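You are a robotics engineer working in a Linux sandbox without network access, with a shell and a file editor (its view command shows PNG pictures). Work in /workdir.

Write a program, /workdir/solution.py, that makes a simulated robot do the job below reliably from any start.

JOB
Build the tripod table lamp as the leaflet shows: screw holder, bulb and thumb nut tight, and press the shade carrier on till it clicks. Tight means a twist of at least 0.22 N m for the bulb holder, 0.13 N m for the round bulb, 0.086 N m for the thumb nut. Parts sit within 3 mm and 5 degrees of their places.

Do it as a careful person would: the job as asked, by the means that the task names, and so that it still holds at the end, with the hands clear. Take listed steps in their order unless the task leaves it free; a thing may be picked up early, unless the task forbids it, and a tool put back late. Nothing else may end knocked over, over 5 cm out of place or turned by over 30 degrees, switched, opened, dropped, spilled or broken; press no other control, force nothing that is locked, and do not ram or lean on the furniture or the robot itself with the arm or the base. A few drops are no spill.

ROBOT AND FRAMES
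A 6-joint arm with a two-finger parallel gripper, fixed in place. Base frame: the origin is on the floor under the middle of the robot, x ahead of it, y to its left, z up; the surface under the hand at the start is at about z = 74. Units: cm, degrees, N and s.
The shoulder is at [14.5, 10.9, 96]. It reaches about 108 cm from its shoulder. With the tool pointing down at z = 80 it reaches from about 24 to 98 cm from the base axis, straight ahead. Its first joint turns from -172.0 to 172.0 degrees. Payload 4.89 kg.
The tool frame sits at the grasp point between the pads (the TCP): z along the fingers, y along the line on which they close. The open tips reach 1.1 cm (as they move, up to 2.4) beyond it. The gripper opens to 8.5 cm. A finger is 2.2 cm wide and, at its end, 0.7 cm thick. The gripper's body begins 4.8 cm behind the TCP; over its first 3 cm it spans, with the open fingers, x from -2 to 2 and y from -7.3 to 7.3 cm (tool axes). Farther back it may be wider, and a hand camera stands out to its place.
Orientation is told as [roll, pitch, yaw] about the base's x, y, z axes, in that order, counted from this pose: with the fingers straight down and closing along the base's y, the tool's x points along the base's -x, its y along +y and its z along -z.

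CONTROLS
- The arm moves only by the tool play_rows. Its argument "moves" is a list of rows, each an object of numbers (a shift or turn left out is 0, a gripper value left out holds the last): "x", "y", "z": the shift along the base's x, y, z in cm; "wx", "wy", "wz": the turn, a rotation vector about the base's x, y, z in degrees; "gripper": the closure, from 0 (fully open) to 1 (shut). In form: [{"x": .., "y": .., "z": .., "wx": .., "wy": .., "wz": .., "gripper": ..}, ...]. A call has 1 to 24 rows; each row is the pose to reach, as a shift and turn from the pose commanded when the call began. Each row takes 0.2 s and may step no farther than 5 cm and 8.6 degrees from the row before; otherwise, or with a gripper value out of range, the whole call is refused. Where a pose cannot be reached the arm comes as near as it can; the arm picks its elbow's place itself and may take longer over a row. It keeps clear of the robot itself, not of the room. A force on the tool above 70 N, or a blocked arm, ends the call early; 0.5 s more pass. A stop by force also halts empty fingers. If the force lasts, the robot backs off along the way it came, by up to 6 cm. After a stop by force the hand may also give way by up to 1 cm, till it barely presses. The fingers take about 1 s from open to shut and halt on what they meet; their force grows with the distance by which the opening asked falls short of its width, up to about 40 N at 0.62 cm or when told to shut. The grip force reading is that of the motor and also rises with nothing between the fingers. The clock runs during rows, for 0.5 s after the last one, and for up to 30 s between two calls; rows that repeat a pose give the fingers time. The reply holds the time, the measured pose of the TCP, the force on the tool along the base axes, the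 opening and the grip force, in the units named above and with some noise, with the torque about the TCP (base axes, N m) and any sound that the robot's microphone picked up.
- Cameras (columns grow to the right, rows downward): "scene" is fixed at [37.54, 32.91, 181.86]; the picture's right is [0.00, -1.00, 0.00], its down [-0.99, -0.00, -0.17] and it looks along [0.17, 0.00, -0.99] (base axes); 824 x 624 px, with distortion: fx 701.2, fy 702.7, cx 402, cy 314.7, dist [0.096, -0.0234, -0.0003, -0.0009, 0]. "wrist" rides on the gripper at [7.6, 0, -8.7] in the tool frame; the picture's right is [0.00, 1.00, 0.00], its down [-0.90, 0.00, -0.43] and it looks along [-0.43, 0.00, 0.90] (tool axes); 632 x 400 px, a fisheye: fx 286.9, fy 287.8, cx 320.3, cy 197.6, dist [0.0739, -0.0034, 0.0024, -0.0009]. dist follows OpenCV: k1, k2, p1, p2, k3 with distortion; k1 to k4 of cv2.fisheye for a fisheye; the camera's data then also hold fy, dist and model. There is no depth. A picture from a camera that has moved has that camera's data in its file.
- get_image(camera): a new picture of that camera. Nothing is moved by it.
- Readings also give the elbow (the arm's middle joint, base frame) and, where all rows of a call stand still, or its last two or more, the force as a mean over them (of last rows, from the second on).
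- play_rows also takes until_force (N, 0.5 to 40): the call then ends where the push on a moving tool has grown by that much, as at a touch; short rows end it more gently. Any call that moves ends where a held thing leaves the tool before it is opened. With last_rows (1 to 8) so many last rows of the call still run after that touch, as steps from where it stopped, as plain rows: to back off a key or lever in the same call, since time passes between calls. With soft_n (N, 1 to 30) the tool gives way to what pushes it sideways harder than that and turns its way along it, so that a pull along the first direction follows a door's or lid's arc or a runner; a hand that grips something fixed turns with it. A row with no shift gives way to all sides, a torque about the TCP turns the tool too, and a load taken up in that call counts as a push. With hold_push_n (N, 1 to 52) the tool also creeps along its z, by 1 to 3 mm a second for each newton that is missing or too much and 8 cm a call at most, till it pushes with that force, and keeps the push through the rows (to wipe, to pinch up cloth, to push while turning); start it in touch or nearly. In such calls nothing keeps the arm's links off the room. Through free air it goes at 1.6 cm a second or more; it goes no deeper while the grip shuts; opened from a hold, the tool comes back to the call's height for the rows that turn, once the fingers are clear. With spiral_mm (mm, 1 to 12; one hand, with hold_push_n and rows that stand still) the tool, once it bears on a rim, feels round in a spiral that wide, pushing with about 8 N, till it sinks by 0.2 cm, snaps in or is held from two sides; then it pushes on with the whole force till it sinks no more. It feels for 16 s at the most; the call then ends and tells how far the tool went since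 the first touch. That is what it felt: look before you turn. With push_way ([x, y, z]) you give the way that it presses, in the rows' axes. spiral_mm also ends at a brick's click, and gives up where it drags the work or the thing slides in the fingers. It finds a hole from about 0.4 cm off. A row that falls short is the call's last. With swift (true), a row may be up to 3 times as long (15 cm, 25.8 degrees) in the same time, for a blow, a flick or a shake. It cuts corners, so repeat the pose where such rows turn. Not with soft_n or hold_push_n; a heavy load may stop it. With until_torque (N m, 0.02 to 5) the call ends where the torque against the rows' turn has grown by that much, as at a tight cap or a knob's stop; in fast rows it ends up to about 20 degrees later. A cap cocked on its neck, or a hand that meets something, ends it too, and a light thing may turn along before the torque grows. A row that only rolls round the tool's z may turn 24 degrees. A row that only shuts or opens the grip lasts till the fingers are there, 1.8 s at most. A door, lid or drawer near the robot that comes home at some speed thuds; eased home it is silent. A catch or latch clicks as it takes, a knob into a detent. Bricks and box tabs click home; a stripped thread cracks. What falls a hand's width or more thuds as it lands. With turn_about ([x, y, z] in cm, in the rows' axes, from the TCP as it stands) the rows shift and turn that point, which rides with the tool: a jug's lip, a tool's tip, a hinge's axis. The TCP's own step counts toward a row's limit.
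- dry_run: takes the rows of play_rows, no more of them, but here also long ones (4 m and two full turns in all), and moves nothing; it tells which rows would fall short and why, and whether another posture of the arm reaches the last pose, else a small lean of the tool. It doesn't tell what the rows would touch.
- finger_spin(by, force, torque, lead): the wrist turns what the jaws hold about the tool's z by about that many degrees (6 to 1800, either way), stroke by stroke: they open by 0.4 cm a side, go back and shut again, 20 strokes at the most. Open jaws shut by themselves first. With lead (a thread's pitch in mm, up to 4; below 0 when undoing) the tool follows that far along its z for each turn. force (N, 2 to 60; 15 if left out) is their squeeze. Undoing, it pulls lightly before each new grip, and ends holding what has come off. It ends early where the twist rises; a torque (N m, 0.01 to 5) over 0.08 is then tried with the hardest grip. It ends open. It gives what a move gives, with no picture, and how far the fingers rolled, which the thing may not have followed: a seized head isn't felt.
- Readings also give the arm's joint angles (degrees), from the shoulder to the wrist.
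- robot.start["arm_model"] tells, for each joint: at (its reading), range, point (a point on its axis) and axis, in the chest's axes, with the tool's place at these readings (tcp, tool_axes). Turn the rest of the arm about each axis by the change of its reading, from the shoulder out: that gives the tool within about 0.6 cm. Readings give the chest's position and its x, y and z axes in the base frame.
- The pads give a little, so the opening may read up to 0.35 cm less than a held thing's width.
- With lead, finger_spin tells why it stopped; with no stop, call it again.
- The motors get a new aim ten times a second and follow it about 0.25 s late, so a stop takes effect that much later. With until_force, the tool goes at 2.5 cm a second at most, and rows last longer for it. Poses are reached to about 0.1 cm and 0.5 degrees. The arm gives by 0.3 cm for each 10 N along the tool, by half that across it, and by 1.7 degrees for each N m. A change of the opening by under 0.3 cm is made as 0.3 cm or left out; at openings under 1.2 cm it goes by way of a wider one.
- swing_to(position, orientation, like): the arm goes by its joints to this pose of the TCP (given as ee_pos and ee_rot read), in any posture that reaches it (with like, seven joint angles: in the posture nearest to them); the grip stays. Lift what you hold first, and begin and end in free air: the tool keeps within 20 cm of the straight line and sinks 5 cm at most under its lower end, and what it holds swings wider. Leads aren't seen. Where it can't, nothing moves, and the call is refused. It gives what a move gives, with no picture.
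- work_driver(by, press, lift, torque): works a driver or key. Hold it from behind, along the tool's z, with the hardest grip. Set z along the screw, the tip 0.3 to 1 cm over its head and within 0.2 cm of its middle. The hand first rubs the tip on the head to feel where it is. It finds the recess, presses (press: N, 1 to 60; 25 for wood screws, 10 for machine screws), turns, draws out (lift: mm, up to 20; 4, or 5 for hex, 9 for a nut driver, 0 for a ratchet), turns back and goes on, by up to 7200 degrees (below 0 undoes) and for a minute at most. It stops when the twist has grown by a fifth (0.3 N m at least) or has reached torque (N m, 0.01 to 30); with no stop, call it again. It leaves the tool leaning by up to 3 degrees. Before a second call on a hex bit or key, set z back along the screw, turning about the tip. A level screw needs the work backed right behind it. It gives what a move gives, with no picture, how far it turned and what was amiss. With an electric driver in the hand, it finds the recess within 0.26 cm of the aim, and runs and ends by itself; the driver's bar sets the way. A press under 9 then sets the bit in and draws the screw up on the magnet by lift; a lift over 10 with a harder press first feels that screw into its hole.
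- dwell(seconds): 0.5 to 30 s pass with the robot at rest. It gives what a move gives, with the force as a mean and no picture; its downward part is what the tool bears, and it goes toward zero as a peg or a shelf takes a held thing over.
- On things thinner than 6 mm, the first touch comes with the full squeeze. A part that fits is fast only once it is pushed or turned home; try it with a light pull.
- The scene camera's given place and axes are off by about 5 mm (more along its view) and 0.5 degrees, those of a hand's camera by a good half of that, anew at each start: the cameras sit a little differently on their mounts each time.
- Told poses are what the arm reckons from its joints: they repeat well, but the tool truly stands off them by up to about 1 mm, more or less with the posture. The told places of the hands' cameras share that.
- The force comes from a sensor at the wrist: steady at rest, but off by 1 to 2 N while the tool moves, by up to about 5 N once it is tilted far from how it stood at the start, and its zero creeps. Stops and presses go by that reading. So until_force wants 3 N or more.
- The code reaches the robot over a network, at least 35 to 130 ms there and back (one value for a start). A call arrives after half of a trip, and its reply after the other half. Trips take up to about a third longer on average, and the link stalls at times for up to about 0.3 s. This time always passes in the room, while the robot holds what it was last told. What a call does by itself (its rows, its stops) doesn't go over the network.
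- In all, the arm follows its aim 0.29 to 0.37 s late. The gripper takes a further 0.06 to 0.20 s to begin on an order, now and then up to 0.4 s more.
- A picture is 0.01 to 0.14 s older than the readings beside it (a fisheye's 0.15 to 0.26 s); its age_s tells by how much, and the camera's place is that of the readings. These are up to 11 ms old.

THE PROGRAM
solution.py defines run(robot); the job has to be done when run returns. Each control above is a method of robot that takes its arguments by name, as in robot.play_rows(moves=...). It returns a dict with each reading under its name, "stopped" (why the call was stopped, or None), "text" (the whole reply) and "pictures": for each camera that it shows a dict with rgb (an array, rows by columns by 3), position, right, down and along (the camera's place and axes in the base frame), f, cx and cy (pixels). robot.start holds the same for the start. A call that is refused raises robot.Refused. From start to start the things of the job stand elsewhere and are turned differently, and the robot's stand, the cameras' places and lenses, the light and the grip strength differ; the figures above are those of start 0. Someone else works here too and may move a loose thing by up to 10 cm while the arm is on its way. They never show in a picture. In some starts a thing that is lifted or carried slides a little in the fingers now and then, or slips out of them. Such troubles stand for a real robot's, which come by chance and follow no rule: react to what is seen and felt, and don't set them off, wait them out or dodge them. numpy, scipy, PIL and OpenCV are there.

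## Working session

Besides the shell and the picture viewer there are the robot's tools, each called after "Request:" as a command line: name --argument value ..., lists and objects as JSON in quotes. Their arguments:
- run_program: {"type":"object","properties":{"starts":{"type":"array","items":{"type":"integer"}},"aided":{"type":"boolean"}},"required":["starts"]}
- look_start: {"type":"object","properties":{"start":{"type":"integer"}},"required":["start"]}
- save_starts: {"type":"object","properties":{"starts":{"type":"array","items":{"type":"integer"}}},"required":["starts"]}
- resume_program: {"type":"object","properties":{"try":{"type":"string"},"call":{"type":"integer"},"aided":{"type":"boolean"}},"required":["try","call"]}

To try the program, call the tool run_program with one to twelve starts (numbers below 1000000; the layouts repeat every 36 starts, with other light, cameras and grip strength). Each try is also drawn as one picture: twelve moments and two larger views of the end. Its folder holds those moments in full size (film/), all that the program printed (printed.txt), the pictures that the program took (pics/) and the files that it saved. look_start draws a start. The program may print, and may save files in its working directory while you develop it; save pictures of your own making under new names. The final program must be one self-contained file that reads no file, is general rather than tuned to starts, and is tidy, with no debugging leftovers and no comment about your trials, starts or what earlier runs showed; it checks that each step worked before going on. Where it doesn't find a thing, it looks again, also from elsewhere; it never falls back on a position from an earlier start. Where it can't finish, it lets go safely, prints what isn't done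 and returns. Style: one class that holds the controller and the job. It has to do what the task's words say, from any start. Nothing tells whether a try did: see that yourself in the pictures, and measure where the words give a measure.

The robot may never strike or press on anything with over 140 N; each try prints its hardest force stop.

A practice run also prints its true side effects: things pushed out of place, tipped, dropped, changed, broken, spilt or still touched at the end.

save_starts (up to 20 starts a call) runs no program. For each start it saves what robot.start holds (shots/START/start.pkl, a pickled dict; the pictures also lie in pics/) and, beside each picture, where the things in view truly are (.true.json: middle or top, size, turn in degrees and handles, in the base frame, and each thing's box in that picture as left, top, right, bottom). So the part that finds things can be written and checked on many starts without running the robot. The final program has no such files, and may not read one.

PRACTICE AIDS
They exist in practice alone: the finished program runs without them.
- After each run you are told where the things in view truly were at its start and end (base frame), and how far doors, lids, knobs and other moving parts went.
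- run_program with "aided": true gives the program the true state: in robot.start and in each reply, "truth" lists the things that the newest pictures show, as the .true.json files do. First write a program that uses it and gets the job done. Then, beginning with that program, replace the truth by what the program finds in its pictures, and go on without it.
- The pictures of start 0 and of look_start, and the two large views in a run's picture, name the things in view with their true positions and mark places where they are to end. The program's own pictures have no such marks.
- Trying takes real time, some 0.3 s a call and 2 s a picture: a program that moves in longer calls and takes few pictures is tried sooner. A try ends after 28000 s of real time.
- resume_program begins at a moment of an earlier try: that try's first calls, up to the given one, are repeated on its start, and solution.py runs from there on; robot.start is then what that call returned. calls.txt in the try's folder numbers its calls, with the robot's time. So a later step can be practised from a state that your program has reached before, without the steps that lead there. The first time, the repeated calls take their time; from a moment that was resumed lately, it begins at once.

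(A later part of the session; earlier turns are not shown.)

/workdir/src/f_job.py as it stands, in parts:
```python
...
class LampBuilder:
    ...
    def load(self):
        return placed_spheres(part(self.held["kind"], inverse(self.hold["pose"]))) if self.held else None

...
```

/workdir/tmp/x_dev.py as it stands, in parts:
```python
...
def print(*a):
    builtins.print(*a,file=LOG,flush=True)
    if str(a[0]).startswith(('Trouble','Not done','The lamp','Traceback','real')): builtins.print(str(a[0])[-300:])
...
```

```bash
cd /workdir; cat tmp/yaws.py; python3 tmp/yaws.py runs/063_*; for s in 90 91 92; do echo == $s; sed -n '/fit shade/,$p' runs/063_start$s/log.txt | cut -c1-210; done
```

```text
exec(open('tmp/lib.py').read())
for d in sys.argv[1:]:
    try: S=pickle.load(open(d+'/shots.pkl','rb')); F=pickle.load(open(d+'/state.pkl','rb'))
    except Exception: continue
    if len(F['built'])<9: continue
    g={t['kind']:bearing(t['pose'][:3,0]) for t in F['things']}; T={}
    for p in S:
        for u in p['truth']: T[u['name']]=u['yaw']
    print(d[5:],'believed %.1f'%wrap(g['shade']-g['foot']-60,120),'true(held) %d'%wrap(T['drum shade']-T['lamp foot'],120),'foot err %.1f'%wrap(g['foot']-T['lamp foot']+90,120),'shade err %.1f'%wrap(g['shade']-T['drum shade']+150,120),'carrier %d'%wrap(T['shade carrier']-T['lamp foot'],60))
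063_start89 believed 0.4 true(held) 0 foot err -0.8 shade err -0.3 carrier 4
063_start90 believed 0.5 true(held) 5 foot err 4.4 shade err -0.0 carrier 8
063_start91 believed 1.1 true(held) 3 foot err 0.7 shade err -1.2 carrier 4
063_start92 believed 0.6 true(held) 3 foot err 1.9 shade err -0.4 carrier 4
063_start93 believed 1.4 true(held) 2 foot err 0.4 shade err -0.2 carrier 2
063_start94 believed 0.1 true(held) 1 foot err 1.1 shade err 0.2 carrier 1
063_start95 believed 0.5 true(held) 1 foot err 0.4 shade err -0.2 carrier 0
063_start96 believed 1.3 true(held) -3 foot err -1.4 shade err 3.0 carrier -2
== 90
  [67 136s] refit shade ['17', '16', '20', '19', '11'] OK 0.82 moved [-0.05 -0.01  0.    0.    0.    0.17] err [-0.1  -0.07 -0.01] tilt 0.0/0 yaw -0.2
     foot [33.81 69.05 82.04] err [ 0.01 -0.15 -0.06] tilt 0.0/0 yaw -0.2
     shade [13.2  84.33 79.29] err [-0.1  -0.07 -0.01] tilt 0.0/0 yaw -0.2
     leg [45.65 59.1  74.73] err [-0.05 -0.1   0.03] tilt 90.0/90
     leg [53.77 53.57 74.73] err [ 0.07 -0.13  0.03] tilt 90.0/90
     leg [59.05 48.33 74.73] err [ 0.05 -0.07  0.03] tilt 90.0/90
     hub [27.77 53.72 75.  ] err [-0.03 -0.18  0.  ] tilt 0.0/0
     holder [31.12 36.04 75.79] err [-0.08 -0.16 -0.02] tilt 0.0/0
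     stand [49.75 36.3  75.  ] err [-0.15 -0.1   0.  ] tilt 0.0/0
     bulb [64.58 44.19 75.45] err [-0.12 -0.11 -0.05] tilt 71.1/73
     carrier [17.78 58.93 75.78] err [-0.02 -0.17 -0.02] tilt 101.3/101
     nut [ 5.6  54.67 75.2 ] err [-0.1  -0.13  0.  ] tilt 0.0/0
     mount [ 0.11 -0.04 -0.27 -0.06  0.37 -0.2 ]
[67 136s] fit_leg
  [67 136s] carry_foot 1.8
    [67 136s] pick foot [34. 69. 74.] cost 0.00 q [ 58.  39.  72. 111.  90.   6.]
    [72 175s] refit foot ['21'] OK 0.96 moved [-0.01 -0.02  0.03  0.    0.    0.07] err [-0.   -0.16 -0.03] tilt 0.0/0 yaw -0.1
    [78 184s] held gap 0.95 F [-0.4, -0.7, -13.0]
    [82 195s] sink 1.75 of 2.79 True z 73.98 calls 3 F [0.6, 0.2, -10.3]
    [90 205s] find_turn foot True 0.95 [-0.04 -0.01 -0.01  0.    0.   -0.52] err [-0.08 -0.16 -0.07] tilt 0.0/0 yaw -0.1
  [90 205s] insert leg
    [90 205s] pick leg [46. 59. 75.] cost 0.15 q [46. 62. 49. 76. 92. -2.]
    [94 215s] refit leg ['24'] OK 0.93 moved [-0.02  0.05  0.    0.    0.    0.15] err [-0.06 -0.04  0.03] tilt 90.0/90
    [101 226s] held gap 1.21 F [0.6, 0.0, -0.4]
    [104 233s] refit foot ['25'] OK 0.95 moved [-0.05 -0.01  0.03  0.    0.   -0.11] err [-0.13 -0.17 -0.04] tilt 0.0/0 yaw -0.2
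    [104 233s] hold leg 25 0.55 -> 0.89 (72) in tool [-0.01  0.08  0.02  0.32 -0.1   0.03] err [-0.04 -0.08 -0.03] tilt 158.9/21
    [110 245s] sink 2.02 of 3.00 True z 76.62 calls 3 F [-1.4, 1.2, 1.6]
    [114 252s] sink 0.64 of 1.20 True z 76.38 calls 2 F [-1.2, 1.1, 1.3]
    [117 256s] sink 0.30 of 0.90 True z 76.42 calls 2 F [-2.6, 0.6, 0.5]
    [120 261s] sink 0.51 of 1.32 True z 76.33 calls 2 F [-0.8, 0.1, 0.4]
    [123 265s] sink 0.02 of 0.80 True z 76.35 calls 2 F [-1.0, -0.1, 0.7]
    [124 267s] stand_up corner [0.07 0.03 1.04] pivot -0.0 F [ 0.86 -0.75  0.1 ]
    [126 274s] sink 1.08 of 1.60 True z 74.93 calls 2 F [-1.1, 0.7, 1.2]
  [130 278s] refit leg ['26'] OK 0.93 moved [ 0.02 -0.07 -0.01  0.31 -0.28 -0.02] err [-0.05 -0.21 -0.05] tilt 179.6/0
[130 278s] fit_leg
  [130 278s] carry_foot 1.8
    [130 278s] pick foot [34. 69. 74.] cost 0.00 q [ 58.  39.  72. 111.  90.   7.]
    [133 285s] refit foot ['27'] OK 0.83 moved [0.02 0.03 0.02 0.   0.   0.22] err [-0.11 -0.14 -0.01] tilt 0.0/0 yaw -0.0
    [140 295s] held gap 0.92 F [-0.7, 0.2, -12.9]
    [144 306s] sink 1.74 of 2.79 True z 74.02 calls 3 F [0.0, 0.1, -9.8]
    [152 316s] find_turn foot True 0.83 [ 0.06  0.07 -0.03  0.    0.   -1.82] err [-0.09 -0.1  -0.06] tilt 0.0/0 yaw -0.0
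  [152 316s] insert leg
    [152 316s] pick leg [54. 54. 75.] cost 0.00 q [ 30.  47. 108. 188.  67. 149.]
    [157 334s] refit leg ['30'] NO 0.00 moved [0. 0. 0. 0. 0. 0.] err [-5.23  5.17  0.03] tilt 90.0/90
Trouble: the leg isn't where it was.
[158 338s] survey
  [207 447s] refit foot ['40', '41', '42', '31', '39'] OK 0.81 moved [ 0.03 -0.01 -0.01  0.    0.   -0.33] err [-0.05 -0.1  -0.07] tilt 0.0/0 yaw -0.4
  [207 447s] find_turn foot True 0.82 [ 0.01 -0.   -0.02  0.    0.    0.01] err [-0.04 -0.11 -0.09] tilt 0.0/0 yaw -0.3
  [207 447s] refit shade ['43', '42', '41', '44', '31'] OK 0.77 moved [ 0.06 -0.02  0.    0.    0.   -0.01] err [-0.04 -0.1  -0.01] tilt 0.0/0 yaw -0.2
  [207 447s] refit leg ['38', '39', '40', '32', '31'] OK 0.69 moved [-0.05 -0.03  0.    0.    0.   -0.13] err [-0.   -0.11  0.03] tilt 90.0/90
  [207 447s] refit hub ['40', '41', '31', '42', '32'] OK 0.83 moved [-0.02  0.02  0.    0.    0.    0.  ] err [-0.05 -0.15  0.  ] tilt 0.0/0
  [207 447s] refit holder ['31', '32', '41', '40', '39'] OK 0.75 moved [-0.01 -0.01  0.    0.    0.    0.  ] err [-0.09 -0.17 -0.02] tilt 0.0/0
  [207 447s] refit stand ['39', '38', '32', '31', '40'] OK 0.87 moved [ 0.02 -0.03  0.    0.    0.    0.  ] 
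  [207 447s] refit bulb ['39', '38', '37', '40', '32'] OK 0.80 moved [ 0.03 -0.05 -0.06 -0.43  0.36 -0.43] err [-0.1  -0.14 -0.07] tilt 70.5/73
  [207 447s] refit carrier ['43', '42', '41', '31', '32'] OK 0.67 moved [ 0.01 -0.   -0.06 -0.42  0.14  0.14] err [-0.   -0.19 -0.03] tilt 100.9/101
  [207 447s] refit nut ['42', '43', '44', '31', '41'] OK 0.84 moved [ 0.08 -0.    0.    0.    0.    0.  ] err [-0.02 -0.13  0.  ] tilt 0.0/0
  [207 447s] search
     foot [33.86 66.69 82.01] err [-0.04 -0.11 -0.09] tilt 0.0/0 yaw -0.3
     shade [13.26 84.3  79.29] err [-0.04 -0.1  -0.01] tilt 0.0/0 yaw -0.2
     leg [37.24 67.21 81.51] err [ 0.04 -0.19 -0.09] tilt 180.0/0
     leg [59.   48.29 74.73] err [-0.   -0.11  0.03] tilt 90.0/90
     hub [27.75 53.75 75.  ] err [-0.05 -0.15  0.  ] tilt 0.0/0
     holder [31.11 36.03 75.79] err [-0.09 -0.17 -0.02] tilt 0.0/0
     stand [49.77 36.27 75.  ] err [-0.13 -0.13  0.  ] tilt 0.0/0
     bulb [64.6  44.16 75.43] err [-0.1  -0.14 -0.07] tilt 70.5/73
     carrier [17.8  58.91 75.77] err [-0.   -0.19 -0.03] tilt 100.9/101
     nut [ 5.68 54.67 75.2 ] err [-0.02 -0.13  0.  ] tilt 0.0/0
     leg [48.5  60.74 74.73] err [-0.   -0.16  0.03] tilt 90.0/90
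     mount [ 0.11 -0.04 -0.27 -0.06  0.37 -0.2 ]
[220 488s] fit_leg
  [220 488s] insert leg
    [220 488s] pick leg [59. 48. 75.] cost 0.00 q [ 38.  67.  40.  71. 108. -23.]
    [225 505s] refit leg ['49'] OK 0.92 moved [ 0.03  0.06  0.   -0.    0.    0.1 ] err [ 0.03 -0.05  0.03] tilt 90.0/90
    [232 515s] held gap 1.21 F [0.7, -0.3, -1.0]
    [236 524s] refit foot ['50'] OK 0.93 moved [-0.01  0.06  0.06  0.    0.    0.23] err [-0.06 -0.04 -0.03] tilt 0.0/0 yaw -0.1
    [236 524s] hold leg 50 0.64 -> 0.83 (87) in tool [-0.1  -0.05  0.04  0.71 -0.05  0.12] err [ 0.08 -0.07 -0.04] tilt 159.5/21
    [242 536s] sink 2.06 of 3.00 True z 76.64 calls 3 F [0.2, -0.5, 0.7]
    [248 545s] sink 0.67 of 1.20 True z 76.42 calls 2 F [0.5, -0.8, 0.5]
    [251 550s] sink 0.34 of 0.90 True z 76.49 calls 2 F [0.6, 0.1, -0.4]
    [254 555s] sink 0.63 of 1.32 True z 76.39 calls 2 F [-0.5, 0.2, -0.1]
    [257 559s] sink 0.04 of 0.80 True z 76.44 calls 2 F [-1.1, 0.0, -0.2]
    [258 561s] stand_up corner [0.08 0.02 1.12] pivot -0.0 F [-0.11  0.26 -0.9 ]
    [260 568s] sink 1.06 of 1.60 True z 75.00 calls 2 F [0.5, -0.8, 0.4]
  [264 572s] refit leg ['51'] OK 0.81 moved [ 0.08  0.04 -0.   -0.41  0.95  1.32] err [-0.01 -0.1  -0.03] tilt 179.0/0
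[264 572s] fit_leg
  [264 572s] carry_foot 1.8
    [264 572s] pick foot [34. 67. 74.] cost 0.00 q [ 57.  36.  77. 113.  90. -32.]
    [267 580s] refit foot ['52'] OK 0.76 moved [ 0.01 -0.1  -0.01  0.    0.   -0.07] err [-0.05 -0.14 -0.04] tilt 0.0/0 yaw -0.2
    [274 590s] held gap 0.92 F [-0.4, -0.9, -13.2]
    [278 602s] sink 1.83 of 2.84 True z 73.98 calls 3 F [-0.2, 0.0, -10.6]
    [286 613s] find_turn foot True 0.76 [ 0.03 -0.08 -0.03  0.    0.    4.56] err [-0.   -0.15 -0.06] tilt 0.0/0 yaw 0.5
  [286 613s] insert leg
    [286 613s] pick leg [48. 61. 75.] cost 0.30 q [ 48.  61.  49.  83. 103. -23.]
    [290 628s] refit leg ['55'] OK 0.93 moved [0.04 0.06 0.   0.   0.   0.24] err [ 0.04 -0.11  0.03] tilt 90.0/90
    [297 638s] held gap 1.21 F [0.1, -0.8, -0.4]
    [301 647s] refit foot ['56'] OK 0.84 moved [ 0.04 -0.02  0.04  0.    0.    0.11] err [ 0.04 -0.17 -0.02] tilt 0.0/0 yaw 0.6
    [301 647s] hold leg 56 0.38 -> 0.93 (66) in tool [-0.04  0.12  0.05  0.1   0.89 -0.15] err [ 0.17 -0.19  0.08] tilt 158.5/24
    [305 656s] sink 1.74 of 3.00 True z 76.98 calls 3 F [0.1, 0.5, 1.1]
    [311 666s] sink 0.61 of 1.20 True z 76.77 calls 2 F [-1.2, 0.2, 1.6]
    [314 670s] sink 0.21 of 0.90 True z 76.81 calls 2 F [-1.4, -1.8, 0.6]
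    [317 676s] sink 0.80 of 1.32 True z 76.73 calls 2 F [-0.3, -0.8, 0.5]
    [320 679s] sink 0.06 of 0.80 True z 76.77 calls 2 F [0.1, 0.1, 1.3]
    [321 682s] stand_up corner [ 0.38 -0.06  1.44] pivot 3.5 F [-1.35 -2.1   1.  ]
    [323 688s] sink 1.01 of 1.60 True z 75.40 calls 2 F [3.2, -0.8, 0.5]
  [327 693s] refit leg ['57'] OK 0.95 moved [-0.08  0.02 -0.01  0.46 -0.56 -0.2 ] err [-0.07 -0.07 -0.03] tilt 179.3/0
[327 693s] choose_site
  [327 693s] insert bulb
    [327 693s] pick bulb [67. 47. 74.] cost 0.50 q [ 23.  42.  98. 157.  82. -25.]
    [332 704s] refit bulb ['58'] OK 0.87 moved [-0.06 -0.01  0.26  1.42 -1.22  0.02] err [-0.18 -0.17  0.08] tilt 72.4/73
    [339 716s] held gap 3.67 F [-0.4, -0.5, -0.1]
    [343 722s] refit stand ['59'] OK 0.87 moved [0.1  0.12 0.   0.   0.   0.  ] err [-0.02 -0.01  0.  ] tilt 0.0/0
    [343 722s] hold bulb 59 0.88 -> 0.95 (50) in tool [-0.07  0.03  0.12  0.   -0.02 -0.02] err [-0.04 -0.01  0.1 ] tilt 0.1/2
    [348 733s] sink 1.74 of 3.07 True z 76.14 calls 2 F [1.0, -0.8, 1.3]
    [351 735s] refit stand ['60'] OK 0.84 moved [0.01 0.01 0.   0.   0.   0.  ] err [-0.01 -0.    0.  ] tilt 0.0/0
    [351 735s] tip rise -0.13 60 0.88 -> 0.96 (49) moved [-0.01 -0.04 -0.09] err [-0.05 -0.06  0.01] tilt 0.9/1
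    [357 747s] sink 2.09 of 2.91 True z 74.52 calls 3 F [1.5, -0.5, 0.8]
  [361 752s] refit bulb ['61'] OK 0.92 moved [-0.03 -0.01  0.14 -0.34  0.19  0.  ] err [-0.03  0.    0.09] tilt 0.4/0
[361 752s] fit hub
  [361 752s] straighten leg
    [365 760s] refit foot ['62'] OK 0.62 moved [-0.05  0.07  0.    0.    0.    0.  ] err [-0.01 -0.1  -0.01] tilt 0.0/0 yaw 0.6
    [373 773s] sink 0.01 of 1.20 True z 86.87 calls 2 F [0.0, -0.9, 1.2]
  [375 776s] straighten leg
    [380 786s] refit foot ['63'] OK 0.65 moved [ 0.05 -0.02 -0.03  0.    0.    0.  ] err [ 0.03 -0.12 -0.05] tilt 0.0/0 yaw 0.6
    [388 799s] sink 0.00 of 1.20 True z 86.95 calls 2 F [-0.4, -0.3, 1.2]
  [390 803s] straighten leg
    [394 809s] refit foot ['64'] OK 0.69 moved [-0.04 -0.03  0.    0.    0.    0.  ] err [-0.   -0.15 -0.04] tilt 0.0/0 yaw 0.6
    [402 822s] sink 0.00 of 1.20 True z 86.98 calls 2 F [-0.4, -0.1, 1.5]
  [404 826s] insert hub
    [404 826s] pick hub [28. 54. 74.] cost 0.00 q [ 55.  32. 111. 143.  90.  -5.]
    [408 831s] refit hub ['65'] OK 0.87 moved [0.03 0.07 0.   0.   0.   0.  ] err [-0.02 -0.08  0.  ] tilt 0.0/0
    [415 842s] held gap 5.56 F [-0.9, -0.8, 0.4]
    [419 846s] refit foot ['66'] OK 0.73 moved [-0.01  0.01 -0.03  0.    0.    0.  ] err [-0.01 -0.14 -0.07] tilt 0.0/0 yaw 0.6
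    [419 846s] hold hub 66 0.61 -> 0.70 (114) in tool [-0.02  0.02 -0.04 -0.01  0.04  0.  ] err [-0.01 -0.06  0.  ] tilt 0.2/0
    [429 870s] sink 4.93 of 5.73 True z 87.03 calls 4 F [-0.4, -0.7, 1.0]
  [433 875s] refit hub ['67'] OK 0.50 moved [0.02 0.01 0.06 0.1  0.15 0.  ] err [-0.09 -0.13 -0.01] tilt 0.2/0
[433 875s] fit holder
  [433 875s] insert holder
    [433 875s] pick holder [31. 36. 74.] cost 0.00 q [ 37.  19. 134. 152.  90.  -3.]
    [437 881s] refit holder ['68'] OK 0.76 moved [0.02 0.1  0.   0.   0.   0.  ] err [-0.07 -0.07 -0.02] tilt 0.0/0
    [444 892s] held gap 4.48 F [-0.4, -0.7, 0.3]
    [448 897s] refit foot ['69'] OK 0.66 moved [ 0.   -0.01  0.02  0.    0.    0.  ] err [-0.01 -0.15 -0.05] tilt 0.0/0 yaw 0.6
    [448 897s] hold holder 69 0.84 -> 0.92 (114) in tool [ 0.05  0.03 -0.09  0.    0.04  0.  ] err [-0.07 -0.11  0.08] tilt 0.1/0
    [454 910s] sink 2.04 of 3.39 True z 90.30 calls 3 F [0.0, 0.0, 1.5]
    [457 912s] refit foot ['70'] OK 0.69 moved [-0.01 -0.02  0.02  0.    0.    0.  ] err [-0.02 -0.16 -0.03] tilt 0.0/0 yaw 0.6
    [457 912s] tip rise -0.14 70 0.82 -> 0.90 (114) moved [ 0.01 -0.05 -0.05] err [-0.05 -0.08  0.01] tilt 0.5/0
    [462 922s] sink 1.32 of 2.09 True z 89.43 calls 2 F [-0.5, 0.0, 1.4]
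  [466 926s] centre [-0.07 -0.02  0.02 -0.2   0.4   0.  ]
  [466 926s] screw holder
      [467] finger_spin {'fingers rolled': 1050.0, 'strokes': 7} gap 6.68
      [468] finger_spin {'stopped': 'the twist at the wrist rose to the torque asked for', 'fingers rolled': 39.0, 'strokes': 2} gap 6.68
    [468 1019s] tighten holder
      [475 1027s] twist -0.012 q6 -60 F [-0.3, -0.8, 1.3]
      [484 1038s] twist 0.220 q6 -46 F [-1.1, -2.2, 11.1]
      [489 1043s] twist 0.265 q6 -43 F [-0.9, -2.0, 10.9]
      [494 1048s] twist 0.287 q6 -41 F [-0.5, -1.2, 11.0]
      [499 1054s] twist 0.365 q6 -38 F [-1.1, -2.2, 11.4]
[501 1058s] fit bulb
  [501 1058s] insert bulb
    [501 1058s] pick bulb [50. 36. 74.] cost 0.00 q [ 26.  27. 111. 138.  90. -28.]
    [505 1064s] refit bulb ['71'] OK 0.84 moved [-0.06 -0.02  0.    0.    0.    0.  ] err [-0.07 -0.02 -0.05] tilt 0.0/0
    [512 1075s] held gap 3.8 F [-0.1, -0.4, 0.8]
    [516 1082s] refit foot ['72'] OK 0.71 moved [-0.06  0.04  0.02  0.    0.    0.  ] err [-0.08 -0.12 -0.01] tilt 0.0/0 yaw 0.6
    [516 1082s] hold bulb 72 0.72 -> 0.85 (86) in tool [-0.04  0.04 -0.1  -0.26 -0.7  -0.  ] err [-0.01 -0.06 -0.01] tilt 0.8/0
    [521 1093s] sink 2.06 of 3.31 True z 92.59 calls 3 F [-0.3, -0.1, 1.6]
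    [524 1096s] refit foot ['73'] OK 0.71 moved [ 0.03 -0.01 -0.    0.    0.    0.  ] err [-0.05 -0.12 -0.01] tilt 0.0/0 yaw 0.6
    [524 1096s] tip rise -0.05 73 0.82 -> 0.84 (84) moved [ 0.02 -0.02  0.  ] err [ 0.02 -0.09  0.06] tilt 0.3/1
    [529 1104s] sink 1.11 of 1.91 True z 91.94 calls 2 F [-0.5, 0.9, 1.0]
  [533 1109s] centre [-0.03  0.    0.11  0.46  0.29 -0.  ]
  [533 1109s] screw bulb
      [534] finger_spin {'fingers rolled': 1050.0, 'strokes': 7} gap 5.47
      [535] finger_spin {'stopped': 'the twist at the wrist rose to the torque asked for', 'fingers rolled': 9.0, 'strokes': 2} gap 5.47
    [535 1201s] tighten bulb
      [542 1210s] twist -0.008 q6 -60 F [0.0, -1.1, 1.3]
< truncated lines 192-607 >
... 0.   0.   0.  ] err [ 0.07 -0.04  0.  ] tilt 0.0/0
  [225 482s] search
     foot [35.66 60.16 82.09] err [ 0.06 -0.04 -0.01] tilt 0.0/0 yaw 0.3
     shade [31.69 92.14 79.29] err [ 0.09 -0.06 -0.01] tilt 0.0/0 yaw -1.9
     leg [38.09 57.76 81.59] err [ 0.09 -0.14 -0.01] tilt 180.0/0
     leg [32.36 59.26 81.59] err [-0.04 -0.14 -0.01] tilt 0.0/180
     hub [34.73 41.52 75.  ] err [ 0.03 -0.08  0.  ] tilt 0.0/0
     holder [20.62 46.58 75.79] err [ 0.02 -0.12 -0.02] tilt 0.0/0
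     stand [53.35 32.78 75.  ] err [-0.05 -0.12  0.  ] tilt 0.0/0
     bulb [44.16 47.42 75.54] err [-0.04 -0.18  0.04] tilt 70.2/73
     carrier [18.72 64.14 75.83] err [ 0.02 -0.06  0.02] tilt 101.4/101
     nut [45.27 69.06 75.2 ] err [ 0.07 -0.04  0.  ] tilt 0.0/0
     leg [56.07 51.61 74.73] err [-0.03 -0.09  0.03] tilt 90.0/90
     mount [ 0.05  0.51 -0.23 -0.23  0.31 -0.14]
[239 531s] fit_leg
  [239 531s] insert leg
    [239 531s] pick leg [56. 52. 75.] cost 0.30 q [ 39.  58.  57.  88. 104. -26.]
    [244 546s] refit leg ['48'] OK 0.92 moved [0.   0.09 0.   0.   0.   0.26] err [-0.03 -0.    0.03] tilt 90.0/90
    [251 557s] held gap 1.19 F [1.2, -1.3, 0.6]
    [255 566s] refit foot ['49'] OK 0.81 moved [-0.01 -0.02  0.01  0.    0.    0.08] err [ 0.04 -0.06  0.  ] tilt 0.0/0 yaw 0.4
    [255 566s] hold leg 49 0.69 -> 0.78 (72) in tool [-0.08  0.01  0.04 -0.11 -0.44  0.13] err [-0.14 -0.03  0.05] tilt 158.9/22
    [261 578s] sink 1.98 of 3.00 True z 76.70 calls 3 F [-0.2, -0.5, 2.3]
    [265 585s] sink 0.62 of 1.20 True z 76.49 calls 2 F [-0.3, -0.1, 1.5]
    [268 590s] sink 0.36 of 0.90 True z 76.52 calls 2 F [-0.4, -1.2, 0.4]
    [271 595s] sink 0.54 of 1.32 True z 76.45 calls 2 F [1.8, -1.4, 1.6]
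    [274 599s] sink 0.04 of 0.80 True z 76.52 calls 2 F [1.1, -0.9, 0.7]
    [275 602s] stand_up corner [ 0.11 -0.01  1.17] pivot -0.0 F [-1.32 -1.52  0.1 ]
    [277 608s] sink 1.12 of 1.60 True z 75.06 calls 2 F [0.3, -0.9, 1.8]
  [281 612s] refit leg ['50'] OK 0.91 moved [-0.22  0.02 -0.04  0.38 -0.65  0.96] err [-0.21 -0.03 -0.04] tilt 179.2/0
[281 612s] choose_site
  [281 612s] insert bulb
    [281 612s] pick bulb [44. 51. 74.] cost 0.00 q [ 26.  33. 122. 167.  65. 117.]
    [287 631s] refit bulb ['51'] OK 0.96 moved [-0.08 -0.    0.01  0.65  0.02  0.73] err [-0.08 -0.19  0.01] tilt 70.8/73
    [294 642s] held gap 3.68 F [-1.7, 0.6, -1.3]
    [299 652s] refit stand ['52'] OK 0.88 moved [-0.02  0.02  0.    0.    0.    0.  ] err [-0.07 -0.1   0.  ] tilt 0.0/0
    [299 652s] hold bulb 52 0.78 -> 0.85 (81) in tool [ 0.07 -0.02 -0.02  0.02  0.67 -0.02] err [-0.04 -0.04  0.13] tilt 0.9/3
    [305 664s] sink 1.83 of 3.13 True z 76.10 calls 3 F [-1.3, 1.2, 0.3]
    [308 666s] refit stand ['53'] OK 0.88 moved [0.03 0.01 0.   0.   0.   0.  ] err [-0.04 -0.09  0.  ] tilt 0.0/0
    [308 666s] tip rise -0.10 53 0.74 -> 0.76 (80) moved [-0.03  0.01  0.01] err [-0.01 -0.09  0.08] tilt 0.7/2
    [314 679s] sink 2.13 of 3.01 True z 74.59 calls 3 F [-1.3, 1.2, 0.4]
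    [316 684s] sink 0.01 of 0.88 True z 74.58 calls 2 F [-1.6, 1.6, 0.4]
  [320 688s] refit bulb ['54'] OK 0.85 moved [-0.07 -0.01  0.15  0.01  0.39  0.03] err [ 0.02 -0.1   0.1 ] tilt 0.4/0
  [320 688s] carry_foot 6.0
    [320 688s] pick foot [36. 60. 74.] cost 0.00 q [ 52.  29.  88. 117.  90.  -3.]
    [324 703s] refit foot ['55'] OK 0.56 moved [ 0.    0.02 -0.01  0.    0.    0.  ] err [ 0.04 -0.04 -0.  ] tilt 0.0/0 yaw 0.4
    [331 714s] held gap 0.93 F [-0.5, -0.8, -13.8]
    [337 740s] sink 5.86 of 7.08 True z 74.23 calls 5 F [0.1, 0.2, -11.0]
    [345 751s] find_turn foot True 0.60 [-0.    0.08 -0.05  0.    0.   -5.07] err [ 0.02 -0.06 -0.05] tilt 0.0/0 yaw 0.4
[345 751s] fit hub
  [345 751s] straighten leg
    [349 767s] refit foot ['58'] OK 0.57 moved [-0.01  0.03  0.02  0.    0.    0.  ] err [ 0.01 -0.03 -0.03] tilt 0.0/0 yaw 0.4
    [357 780s] sink 0.00 of 1.20 True z 86.92 calls 2 F [-0.6, -0.2, 0.7]
  [359 784s] straighten leg
    [364 795s] refit foot ['59'] OK 0.58 moved [ 0.04 -0.05 -0.01  0.    0.    0.  ] err [ 0.05 -0.07 -0.05] tilt 0.0/0 yaw 0.4
    [370 805s] sink 0.01 of 1.20 True z 86.92 calls 2 F [-0.5, -0.4, 1.0]
  [372 809s] straighten leg
    [376 815s] refit foot ['60'] OK 0.67 moved [-0.01  0.02  0.01  0.    0.    0.  ] err [ 0.04 -0.05 -0.04] tilt 0.0/0 yaw 0.4
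    [384 827s] sink 0.01 of 1.20 True z 86.87 calls 2 F [-0.1, -0.5, 0.8]
  [386 831s] insert hub
    [386 831s] pick hub [35. 42. 74.] cost 0.00 q [ 40.  26. 123. 149.  90.  -0.]
    [390 839s] refit hub ['61'] OK 0.85 moved [0.03 0.09 0.   0.   0.   0.  ] err [0.06 0.01 0.  ] tilt 0.0/0
    [397 851s] held gap 5.68 F [-0.1, -0.3, -0.6]
    [401 856s] refit foot ['62'] OK 0.62 moved [-0.   -0.03  0.03  0.    0.    0.  ] err [ 0.04 -0.08 -0.01] tilt 0.0/0 yaw 0.4
    [401 856s] hold hub 62 0.62 -> 0.64 (117) in tool [ 0.03  0.03 -0.03  0.   -0.06 -0.  ] err [-0.05 -0.03  0.08] tilt 0.2/0
    [411 881s] sink 5.00 of 5.75 True z 87.04 calls 4 F [-0.2, -0.6, 1.1]
  [415 886s] refit hub ['63'] OK 0.46 moved [-0.02  0.03 -0.01  0.3  -0.5  -0.  ] err [ 0.01 -0.05 -0.02] tilt 0.6/0
[415 886s] fit holder
  [415 886s] insert holder
    [415 886s] pick holder [21. 47. 74.] cost 0.00 q [ 57.  23. 126. 149.  90.  -3.]
    [419 891s] refit holder ['64'] OK 0.72 moved [-0.    0.05  0.    0.    0.    0.  ] err [ 0.02 -0.06 -0.02] tilt 0.0/0
    [426 903s] held gap 4.44 F [-0.4, -0.6, -0.9]
    [430 908s] refit foot ['65'] OK 0.51 moved [-0.    0.01 -0.02  0.    0.    0.  ] err [ 0.03 -0.06 -0.03] tilt 0.0/0 yaw 0.4
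    [430 908s] hold holder 65 0.77 -> 0.92 (111) in tool [ 0.1   0.04 -0.12  0.    0.09  0.  ] err [-0.03 -0.1   0.08] tilt 0.3/0
    [436 920s] sink 2.05 of 3.39 True z 90.31 calls 3 F [-0.3, -0.3, 1.1]
    [439 922s] refit foot ['66'] OK 0.55 moved [-0.01  0.01  0.01  0.    0.    0.  ] err [ 0.03 -0.06 -0.02] tilt 0.0/0 yaw 0.4
    [439 922s] tip rise -0.13 66 0.92 -> 0.93 (111) moved [-0.01  0.02 -0.04] err [ 0.01 -0.02  0.05] tilt 0.6/0
    [444 932s] sink 1.30 of 2.14 True z 89.51 calls 2 F [-0.1, -0.4, 0.6]
  [446 934s] centre [-0.07 -0.02 -0.02 -0.59  0.43  0.  ]
  [446 934s] screw holder
      [447] finger_spin {'fingers rolled': 967.0, 'strokes': 8} gap 6.64
      [448] finger_spin {'stopped': 'the twist at the wrist rose to the torque asked for', 'fingers rolled': 96.0, 'strokes': 3} gap 6.64
    [448 1032s] tighten holder
      [457 1046s] twist 0.008 q6 -60 F [0.0, -0.6, 0.7]
      [466 1057s] twist 0.338 q6 -48 F [-1.3, -2.6, 12.0]
      [471 1062s] twist 0.335 q6 -46 F [-1.0, -3.6, 12.3]
      [476 1068s] twist 0.390 q6 -43 F [-0.9, -3.0, 11.5]
[478 1072s] fit bulb
  [478 1072s] insert bulb
    [478 1072s] pick bulb [53. 33. 74.] cost 0.00 q [ 21.  28. 110. 138.  90.  46.]
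    [483 1084s] refit bulb ['67'] OK 0.82 moved [ 0.01 -0.07  0.    0.    0.    0.  ] err [ 0.07 -0.16 -0.05] tilt 0.0/0
    [490 1095s] held gap 3.8 F [-0.7, -0.5, -0.2]
    [494 1103s] refit foot ['68'] OK 0.61 moved [ 0.03 -0.04  0.05  0.    0.    0.  ] err [-0.04 -0.09  0.03] tilt 0.0/0 yaw 0.4
    [494 1103s] hold bulb 68 0.77 -> 0.87 (85) in tool [-0.04  0.09 -0.04 -0.56 -0.97 -0.  ] err [ 0.04 -0.02  0.05] tilt 1.0/0
    [500 1116s] sink 2.15 of 3.34 True z 92.56 calls 3 F [0.0, -0.4, 1.4]
    [503 1118s] refit foot ['69'] OK 0.60 moved [ 0.01  0.02 -0.02  0.    0.    0.  ] err [-0.03 -0.07  0.01] tilt 0.0/0 yaw 0.4
    [503 1118s] tip rise -0.01 69 0.77 -> 0.87 (83) moved [ 0.01 -0.01  0.03] err [-0.02 -0.    0.05] tilt 0.5/1
    [508 1128s] sink 1.21 of 1.99 True z 91.94 calls 2 F [-0.3, -0.4, 0.9]
  [512 1133s] centre [-0.03  0.01  0.07  0.83  0.24 -0.  ]
  [512 1133s] screw bulb
      [513] finger_spin {'fingers rolled': 1050.0, 'strokes': 7} gap 5.51
      [514] finger_spin {'stopped': 'the twist at the wrist rose to the torque asked for', 'fingers rolled': 8.0, 'strokes': 2} gap 5.51
    [514 1224s] tighten bulb
      [521 1233s] twist -0.004 q6 -60 F [-0.9, -0.4, 0.3]
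      [532 1246s] twist 0.163 q6 -45 F [-0.7, -1.3, 5.2]
      [537 1252s] twist 0.118 q6 -43 F [-0.8, -1.7, 5.0]
      [543 1258s] twist 0.130 q6 -38 F [-1.5, 1.3, 4.1]
      [548 1264s] twist 0.138 q6 -35 F [-0.5, -1.7, 5.0]
      [553 1269s] twist 0.195 q6 -33 F [-1.0, -0.8, 4.6]
      [558 1274s] twist 0.217 q6 -30 F [-0.2, -1.4, 5.3]
[560 1279s] fit carrier
  [560 1279s] insert carrier
    [560 1279s] pick carrier [14. 68. 77.] cost 0.75 q [ 61.  39. 112. 170.  68. 106.]
    [565 1292s] refit carrier ['70'] OK 0.87 moved [ 0.    0.    0.01  2.64 -2.56 -0.98] err [ 0.01 -0.08  0.05] tilt 101.2/101
    [570 1301s] held gap 5.37 F [-2.0, 0.0, -1.0]
    [575 1310s] refit foot ['71'] OK 0.68 moved [-0.2  -0.21  0.04  0.    0.    0.  ] err [-0.23 -0.28  0.05] tilt 0.0/0 yaw 0.4
    [575 1310s] hold carrier 71 0.71 -> 0.74 (297) in tool [ 0.05  0.03 -0.04  0.73 -0.12  0.24] err [-0.07 -0.2   0.02] tilt 0.3/0
    [581 1321s] refit foot ['72'] OK 0.58 moved [ 0.13  0.21 -0.02  0.    0.    0.  ] err [-0.09 -0.08  0.03] tilt 0.0/0 yaw 0.4
    [581 1321s] hold carrier 72 0.67 -> 0.77 (272) in tool [-0.03  0.03 -0.06  0.45  0.31  0.17] err [-0.14 -0.18  0.07] tilt 0.3/0
    [590 1337s] sink 2.02 of 3.77 True z 91.38 calls 3 F [-2.8, 2.1, -2.5]
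    [591 1342s] sink 1.40 of 1.75 True z 89.98 calls 1 F [-4.5, 1.6, 5.9]
  [595 1347s] refit carrier ['73'] OK 0.82 moved [ 0.09  0.11 -0.32 -0.8   0.51 -0.59] err [-0.05 -0.09  0.09] tilt 0.9/2
  [595 1347s] press carrier
      [610] play_rows {'heard': 'snap'} gap 1.04
[614 1378s] fit shade
  [631 1404s] refit foot ['74', '75', '76', '77', '78'] OK 0.63 moved [ 0.09  0.04 -0.01  0.    0.    0.49] err [-0.01 -0.03  0.02] tilt 0.0/0 yaw 0.9
  [631 1404s] insert shade
    [631 1404s] pick shade [32. 92. 74.] cost 0.40 q [ 66.  67.  31. 114.  87. -11.]
    [635 1415s] refit shade ['79'] OK 0.78 moved [-0.01  0.01  0.    0.    0.    1.51] err [ 0.08 -0.05 -0.01] tilt 0.0/0 yaw -0.4
    [642 1426s] held gap 2.32 F [-1.3, -0.1, -1.8]
    [646 1433s] refit foot ['80'] OK 0.43 moved [ 0.03  0.05 -0.11  0.    0.    0.  ] err [ 0.02  0.02 -0.09] tilt 0.0/0 yaw 0.9
    [646 1433s] refit carrier ['80'] OK 0.48 moved [ 0.01  0.    0.   -0.15  0.37  0.4 ] err [ 0.07 -0.06 -0.11] tilt 0.4/1
    [646 1433s] hold shade 80 0.66 -> 0.81 (763) in tool [-0.01  0.04 -0.1   0.01  0.08 -0.05] err [-0.04  0.    0.02] tilt 0.2/0 yaw 0.1
    [652 1446s] refit foot ['81'] OK 0.53 moved [-0.04  0.01  0.02  0.    0.    0.  ] err [-0.02  0.03 -0.07] tilt 0.0/0 yaw 0.9
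    [652 1446s] refit carrier ['81'] OK 0.65 moved [ 0.01 -0.03 -0.   -0.35 -0.12 -0.54] err [ 0.03 -0.04 -0.09] tilt 0.6/1
    [652 1446s] hold shade 81 0.82 -> 0.83 (764) in tool [ 0.   -0.01  0.    0.03  0.03 -0.05] err [-0.02 -0.08  0.1 ] tilt 0.3/0 yaw -0.4
    [658 1464s] sink 3.81 of 4.70 True z 90.09 calls 4 F [-1.2, -0.3, 1.2]
    [660 1468s] sink 0.03 of 0.89 True z 90.06 calls 2 F [-1.4, -0.3, 1.0]
  [664 1473s] refit shade ['82'] OK 0.79 moved [-0.05  0.05  0.12  0.2   0.25  0.03] err [ 0.01 -0.01  0.01] tilt 0.6/1 yaw -0.2
[664 1473s] fit nut
  [664 1473s] insert nut
    [664 1473s] pick nut [45. 69. 74.] cost 0.00 q [ 51.  54.  66. 120.  90.  -9.]
    [667 1479s] refit nut ['83'] OK 0.82 moved [-0.04 -0.    0.    0.    0.    0.  ] err [ 0.03 -0.04  0.  ] tilt 0.0/0
    [674 1490s] held gap 2.64 F [-0.2, -0.1, -0.2]
    [678 1496s] refit foot ['84'] OK 0.63 moved [ 0.01 -0.05  0.11  0.    0.    0.  ] err [-0.01 -0.02  0.05] tilt 0.0/0 yaw 0.9
    [678 1496s] refit shade ['84'] OK 0.90 moved [-0.02  0.07 -0.   -0.02  0.2  -0.11] err [ 0.03 -0.02  0.01] tilt 0.7/1 yaw -0.3
    [678 1496s] hold nut 84 0.44 -> 0.57 (37) in tool [-0.04  0.03 -0.03 -0.   -0.01  0.  ] err [ 0.   -0.02 -0.03] tilt 0.8/1
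    [682 1508s] sink 2.14 of 3.36 True z 101.41 calls 3 F [-0.6, -0.2, 1.5]
    [685 1510s] refit foot ['85'] OK 0.72 moved [-0.01  0.01  0.05  0.    0.    0.  ] err [-0.03 -0.02  0.1 ] tilt 0.0/0 yaw 0.9
    [685 1510s] refit shade ['85'] OK 0.90 moved [-0.01  0.01  0.   -0.04 -0.01 -0.  ] err [ 0.01 -0.    0.06] tilt 0.7/1 yaw -0.3
    [685 1510s] tip rise 0.03 85 0.60 -> 0.62 (37) moved [-0.01 -0.01  0.06] err [-0.04 -0.05  0.04] tilt 0.5/0
    [690 1519s] sink 0.73 of 1.54 True z 101.28 calls 2 F [-0.6, -0.1, 1.4]
  [694 1524s] centre [-0.02  0.   -0.01  0.15 -0.48  0.  ]
  [694 1524s] screw nut
      [695] finger_spin {'fingers rolled': 1050.0, 'strokes': 7} gap 4.03
      [696] finger_spin {'fingers rolled': 900.0, 'strokes': 6} gap 4.03
      [697] finger_spin {'stopped': 'the twist at the wrist rose to the torque asked for', 'fingers rolled': 201.0, 'strokes': 4} gap 4.03
    [697 1688s] tighten nut
      [704 1698s] twist -0.022 q6 -60 F [-0.8, -0.2, 0.9]
      [714 1709s] twist 0.043 q6 -40 F [-0.8, -1.8, 9.6]
      [719 1715s] twist 0.068 q6 -35 F [-0.7, -1.9, 9.3]
      [724 1720s] twist 0.075 q6 -30 F [-0.7, -1.8, 9.5]
      [729 1725s] twist 0.085 q6 -25 F [-0.8, -2.1, 7.4]
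      [734 1731s] twist 0.095 q6 -20 F [-1.2, -1.7, 7.9]
      [739 1736s] twist 0.095 q6 -15 F [-0.9, -1.4, 7.5]
      [744 1741s] twist 0.092 q6 -10 F [-0.6, -1.4, 7.4]
      [749 1747s] twist 0.095 q6 -5 F [-1.2, -1.4, 7.2]
      [754 1752s] twist 0.107 q6 0 F [-0.9, -1.8, 7.2]
      [759 1758s] twist 0.110 q6 5 F [-1.0, -1.9, 8.0]
      [764 1763s] twist 0.085 q6 10 F [-0.5, -1.2, 7.5]
      [769 1768s] twist 0.088 q6 15 F [-0.4, -1.0, 6.7]
      [774 1774s] twist 0.090 q6 20 F [-0.4, -1.0, 5.2]
      [781 1781s] twist 0.083 q6 35 F [-0.3, -0.7, 3.7]
      [786 1787s] twist 0.100 q6 40 F [-0.4, -0.8, 3.8]
      [791 1792s] twist 0.103 q6 45 F [-0.2, -0.6, 4.0]
      [796 1797s] twist 0.115 q6 50 F [-0.4, -0.8, 4.0]
      [801 1803s] twist 0.103 q6 55 F [-0.3, -0.6, 3.7]
      [811 1817s] twist -0.016 q6 -60 F [-0.5, -0.8, 0.4]
      [818 1825s] twist 0.128 q6 -55 F [-1.1, -1.9, 8.9]
      [823 1830s] twist 0.115 q6 -50 F [-1.2, -1.7, 7.4]
      [828 1836s] twist 0.097 q6 -46 F [-1.4, -0.9, 6.7]
      [833 1841s] twist 0.090 q6 -41 F [-0.9, -0.9, 6.7]
      [840 1849s] twist 0.128 q6 -25 F [-1.1, -1.0, 4.8]
      [845 1854s] twist 0.130 q6 -20 F [-0.9, -0.9, 5.3]
      [850 1860s] twist 0.130 q6 -15 F [-0.4, -0.9, 5.8]
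      [855 1865s] twist 0.120 q6 -10 F [-0.6, -0.5, 5.5]
      [860 1870s] twist 0.140 q6 -5 F [-0.8, -0.4, 6.5]
    [860 1870s] line_up nut
      [862 1871s] find_turn shade True 0.77 [ 0.08 -0.01 -0.03  0.37  0.45 47.07] err [-0.01 -0.01  0.13] tilt 0.7/0 yaw 0.7
      [865 1881s] find_turn shade True 0.77 [-0.05 -0.05 -0.03  0.09  0.1  10.81] err [-0.06 -0.06  0.1 ] tilt 0.7/0 yaw -0.2
      [868 1889s] find_turn shade True 0.79 [ 0.01  0.01 -0.    0.12  0.14 14.98] err [-0.05 -0.06  0.1 ] tilt 0.7/0 yaw -0.4
      [871 1897s] find_turn shade True 0.80 [ 0.   -0.02 -0.    0.02  0.02  2.29] err [-0.05  0.03  0.09] tilt 0.7/0 yaw -0.1
      [874 1904s] find_turn shade True 0.82 [ 0.02 -0.02  0.01  0.01  0.01  0.64] err [-0.03  0.01  0.11] tilt 0.7/0 yaw -0.4
[876 1913s] withdraw
The lamp is built.
real 1065 s cpu 141 s mem 306 MB
```

```bash
cd /workdir && for s in 89 90 91 92 93 94 95 96; do echo == $s; awk '/\] fit shade/{f=1} f' runs/063_start$s/log.txt | grep -E "refit foot|find_turn|twist 0.1[4-9]" | sed -E 's/moved.*err/err/' | awk '{print $1,$3,$4,$NF}' | tr '\n' ';' | cut -c1-900; echo; done; python3 - <<'E'
import pickle
for s in (90,91,92,96):
    S=pickle.load(open(f'/workdir/runs/063_start{s}/shots.pkl','rb'))
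    print(s,[(p['call'],[u['yaw'] for u in p['truth'] if u['name']=='lamp foot']) for p in S[-32:]])
E
```

```text
== 89
[734 refit foot -0.8;[750 refit foot -0.8;[757 refit foot -0.8;[833 refit foot -0.8;[897 refit foot -0.8;[940 refit foot -0.8;[949 refit foot -0.8;[1042 twist 0.140 5.2];[1125 twist 0.150 6.2];[1127 find_turn shade 0.3;[1130 find_turn shade 0.4;[1133 find_turn shade -0.3;

== 90
[687 refit foot 4.4;[703 refit foot 4.4;[708 refit foot 4.4;[733 refit foot 4.4;[742 refit foot 4.4;[922 twist 0.142 8.8];[924 find_turn shade 0.4;[927 find_turn shade -0.0;[930 find_turn shade -0.0;

== 91
[557 refit foot -0.3;[570 refit foot -0.3;[577 refit foot -0.3;[605 refit foot -0.3;[612 refit foot -0.3;[867 find_turn shade 0.7;[870 find_turn shade -1.4;[873 find_turn shade 4.7;[876 find_turn shade 4.3;[879 find_turn shade -1.4;[892 find_turn shade 0.6;[895 find_turn shade -1.6;[909 find_turn shade -1.7;[912 find_turn shade -1.0;[915 find_turn shade -1.2;

== 92
[631 refit foot 0.9;[646 refit foot 0.9;[652 refit foot 0.9;[678 refit foot 0.9;[685 refit foot 0.9;[860 twist 0.140 6.5];[862 find_turn shade 0.7;[865 find_turn shade -0.2;[868 find_turn shade -0.4;[871 find_turn shade -0.1;[874 find_turn shade -0.4;

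== 93
[521 refit foot -0.6;[537 refit foot -0.6;[544 refit foot -0.6;[570 refit foot -0.6;[579 refit foot -0.6;[653 twist 0.163 9.0];[658 twist 0.150 9.0];[663 twist 0.145 9.4];[668 twist 0.165 10.3];[673 twist 0.175 9.1];[678 twist 0.173 9.7];[683 twist 0.160 10.6];[688 twist 0.180 9.6];[690 find_turn shade 0.4;[703 find_turn shade -0.1;[706 find_turn shade 0.3;[709 find_turn shade 0.0;[712 find_turn shade 0.1;[715 find_turn shade -0.3;[718 find_turn shade 0.6;[721 find_turn shade 0.3;[724 find_turn shade 0.3;[727 find_turn shade -0.2;

== 94
[628 refit foot 0.1;[643 refit foot 0.1;[650 refit foot 0.1;[676 refit foot 0.1;[685 refit foot 0.1;[786 twist 0.147 10.8];[791 twist 0.155 11.9];[793 find_turn shade -0.2;[807 find_turn shade -0.2;[810 find_turn shade 0.4;[813 find_turn shade -0.1;[816 find_turn shade 0.2;

== 95
[612 refit foot -0.6;[628 refit foot -0.6;[635 refit foot -0.6;[660 refit foot -0.6;[669 refit foot -0.6;[729 twist 0.140 6.0];[734 twist 0.145 7.0];[744 twist 0.147 7.2];[749 twist 0.140 7.1];[754 twist 0.147 7.4];[759 twist 0.147 5.6];[769 twist 0.140 5.0];[779 twist 0.173 5.5];[781 find_turn shade 1.6;[795 find_turn shade -1.3;[798 find_turn shade 0.0;[801 find_turn shade -0.2;

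== 96
[685 refit foot -1.4;[701 refit foot -1.4;[708 refit foot -1.4;[736 refit foot -1.4;[745 refit foot -1.4;[824 twist 0.143 5.1];[864 twist 0.158 6.9];[869 twist 0.163 6.2];[871 find_turn shade 7.0;[884 find_turn shade -3.5;[887 find_turn shade 3.3;[890 find_turn shade 3.0;

90 [(361, [-77.0]), (365, [-77.0]), (380, [-77.0]), (394, [-77.0]), (408, [-77.0]), (419, [-77.0]), (433, [-77.0]), (437, [-77.0]), (448, [-77.0]), (457, [-77.0]), (505, [-77.0]), (516, [-77.0]), (524, [-77.0]), (569, [-77.0]), (581, [-77.0]), (588, [-77.0]), (652, [-77.0]), (675, [-77.0]), (678, [-77.0]), (681, [-77.0]), (684, [-77.0]), (687, [-77.0]), (692, [-77.0]), (703, [-77.0]), (708, [-77.0]), (719, [-77.0]), (722, [-77.0]), (733, [-77.0]), (742, [-77.0]), (924, [-77.0]), (927, [-77.0]), (930, [-77.0])]
91 [(357, [109.0]), (366, [109.0]), (375, [109.0]), (425, [109.0]), (436, [109.0]), (445, [109.0]), (490, [109.0]), (502, [109.0]), (509, [109.0]), (522, [109.0]), (545, [109.0]), (548, [109.0]), (551, [109.0]), (554, [109.0]), (557, [109.0]), (561, [109.0]), (570, [109.0]), (577, [109.0]), (591, [109.0]), (594, [109.0]), (605, [109.0]), (612, [109.0]), (867, [108.0]), (870, [108.0]), (873, [108.0]), (876, [108.0]), (879, [108.0]), (892, [108.0]), (895, [108.0]), (909, [108.0]), (912, [108.0]), (915, [108.0])]
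92 [(364, [-80.0]), (376, [-80.0]), (390, [-80.0]), (401, [-80.0]), (415, [-80.0]), (419, [-80.0]), (430, [-80.0]), (439, [-80.0]), (483, [-80.0]), (494, [-80.0]), (503, [-80.0]), (565, [-80.0]), (575, [-80.0]), (581, [-80.0]), (595, [-80.0]), (619, [-80.0]), (622, [-80.0]), (625, [-80.0]), (628, [-80.0]), (631, [-80.0]), (635, [-80.0]), (646, [-80.0]), (652, [-80.0]), (664, [-80.0]), (667, [-80.0]), (678, [-80.0]), (685, [-80.0]), (862, [-81.0]), (865, [-81.0]), (868, [-81.0]), (871, [-81.0]), (874, [-81.0])]
96 [(414, [-122.0]), (429, [-122.0]), (443, [-122.0]), (457, [-122.0]), (466, [-122.0]), (480, [-122.0]), (484, [-122.0]), (494, [-122.0]), (503, [-122.0]), (548, [-123.0]), (557, [-123.0]), (566, [-123.0]), (618, [-123.0]), (629, [-123.0]), (636, [-123.0]), (649, [-123.0]), (673, [-123.0]), (676, [-123.0]), (679, [-123.0]), (682, [-123.0]), (685, [-123.0]), (690, [-123.0]), (701, [-123.0]), (708, [-123.0]), (722, [-123.0]), (725, [-123.0]), (736, [-123.0]), (745, [-123.0]), (871, [-123.0]), (884, [-123.0]), (887, [-123.0]), (890, [-123.0])]
```

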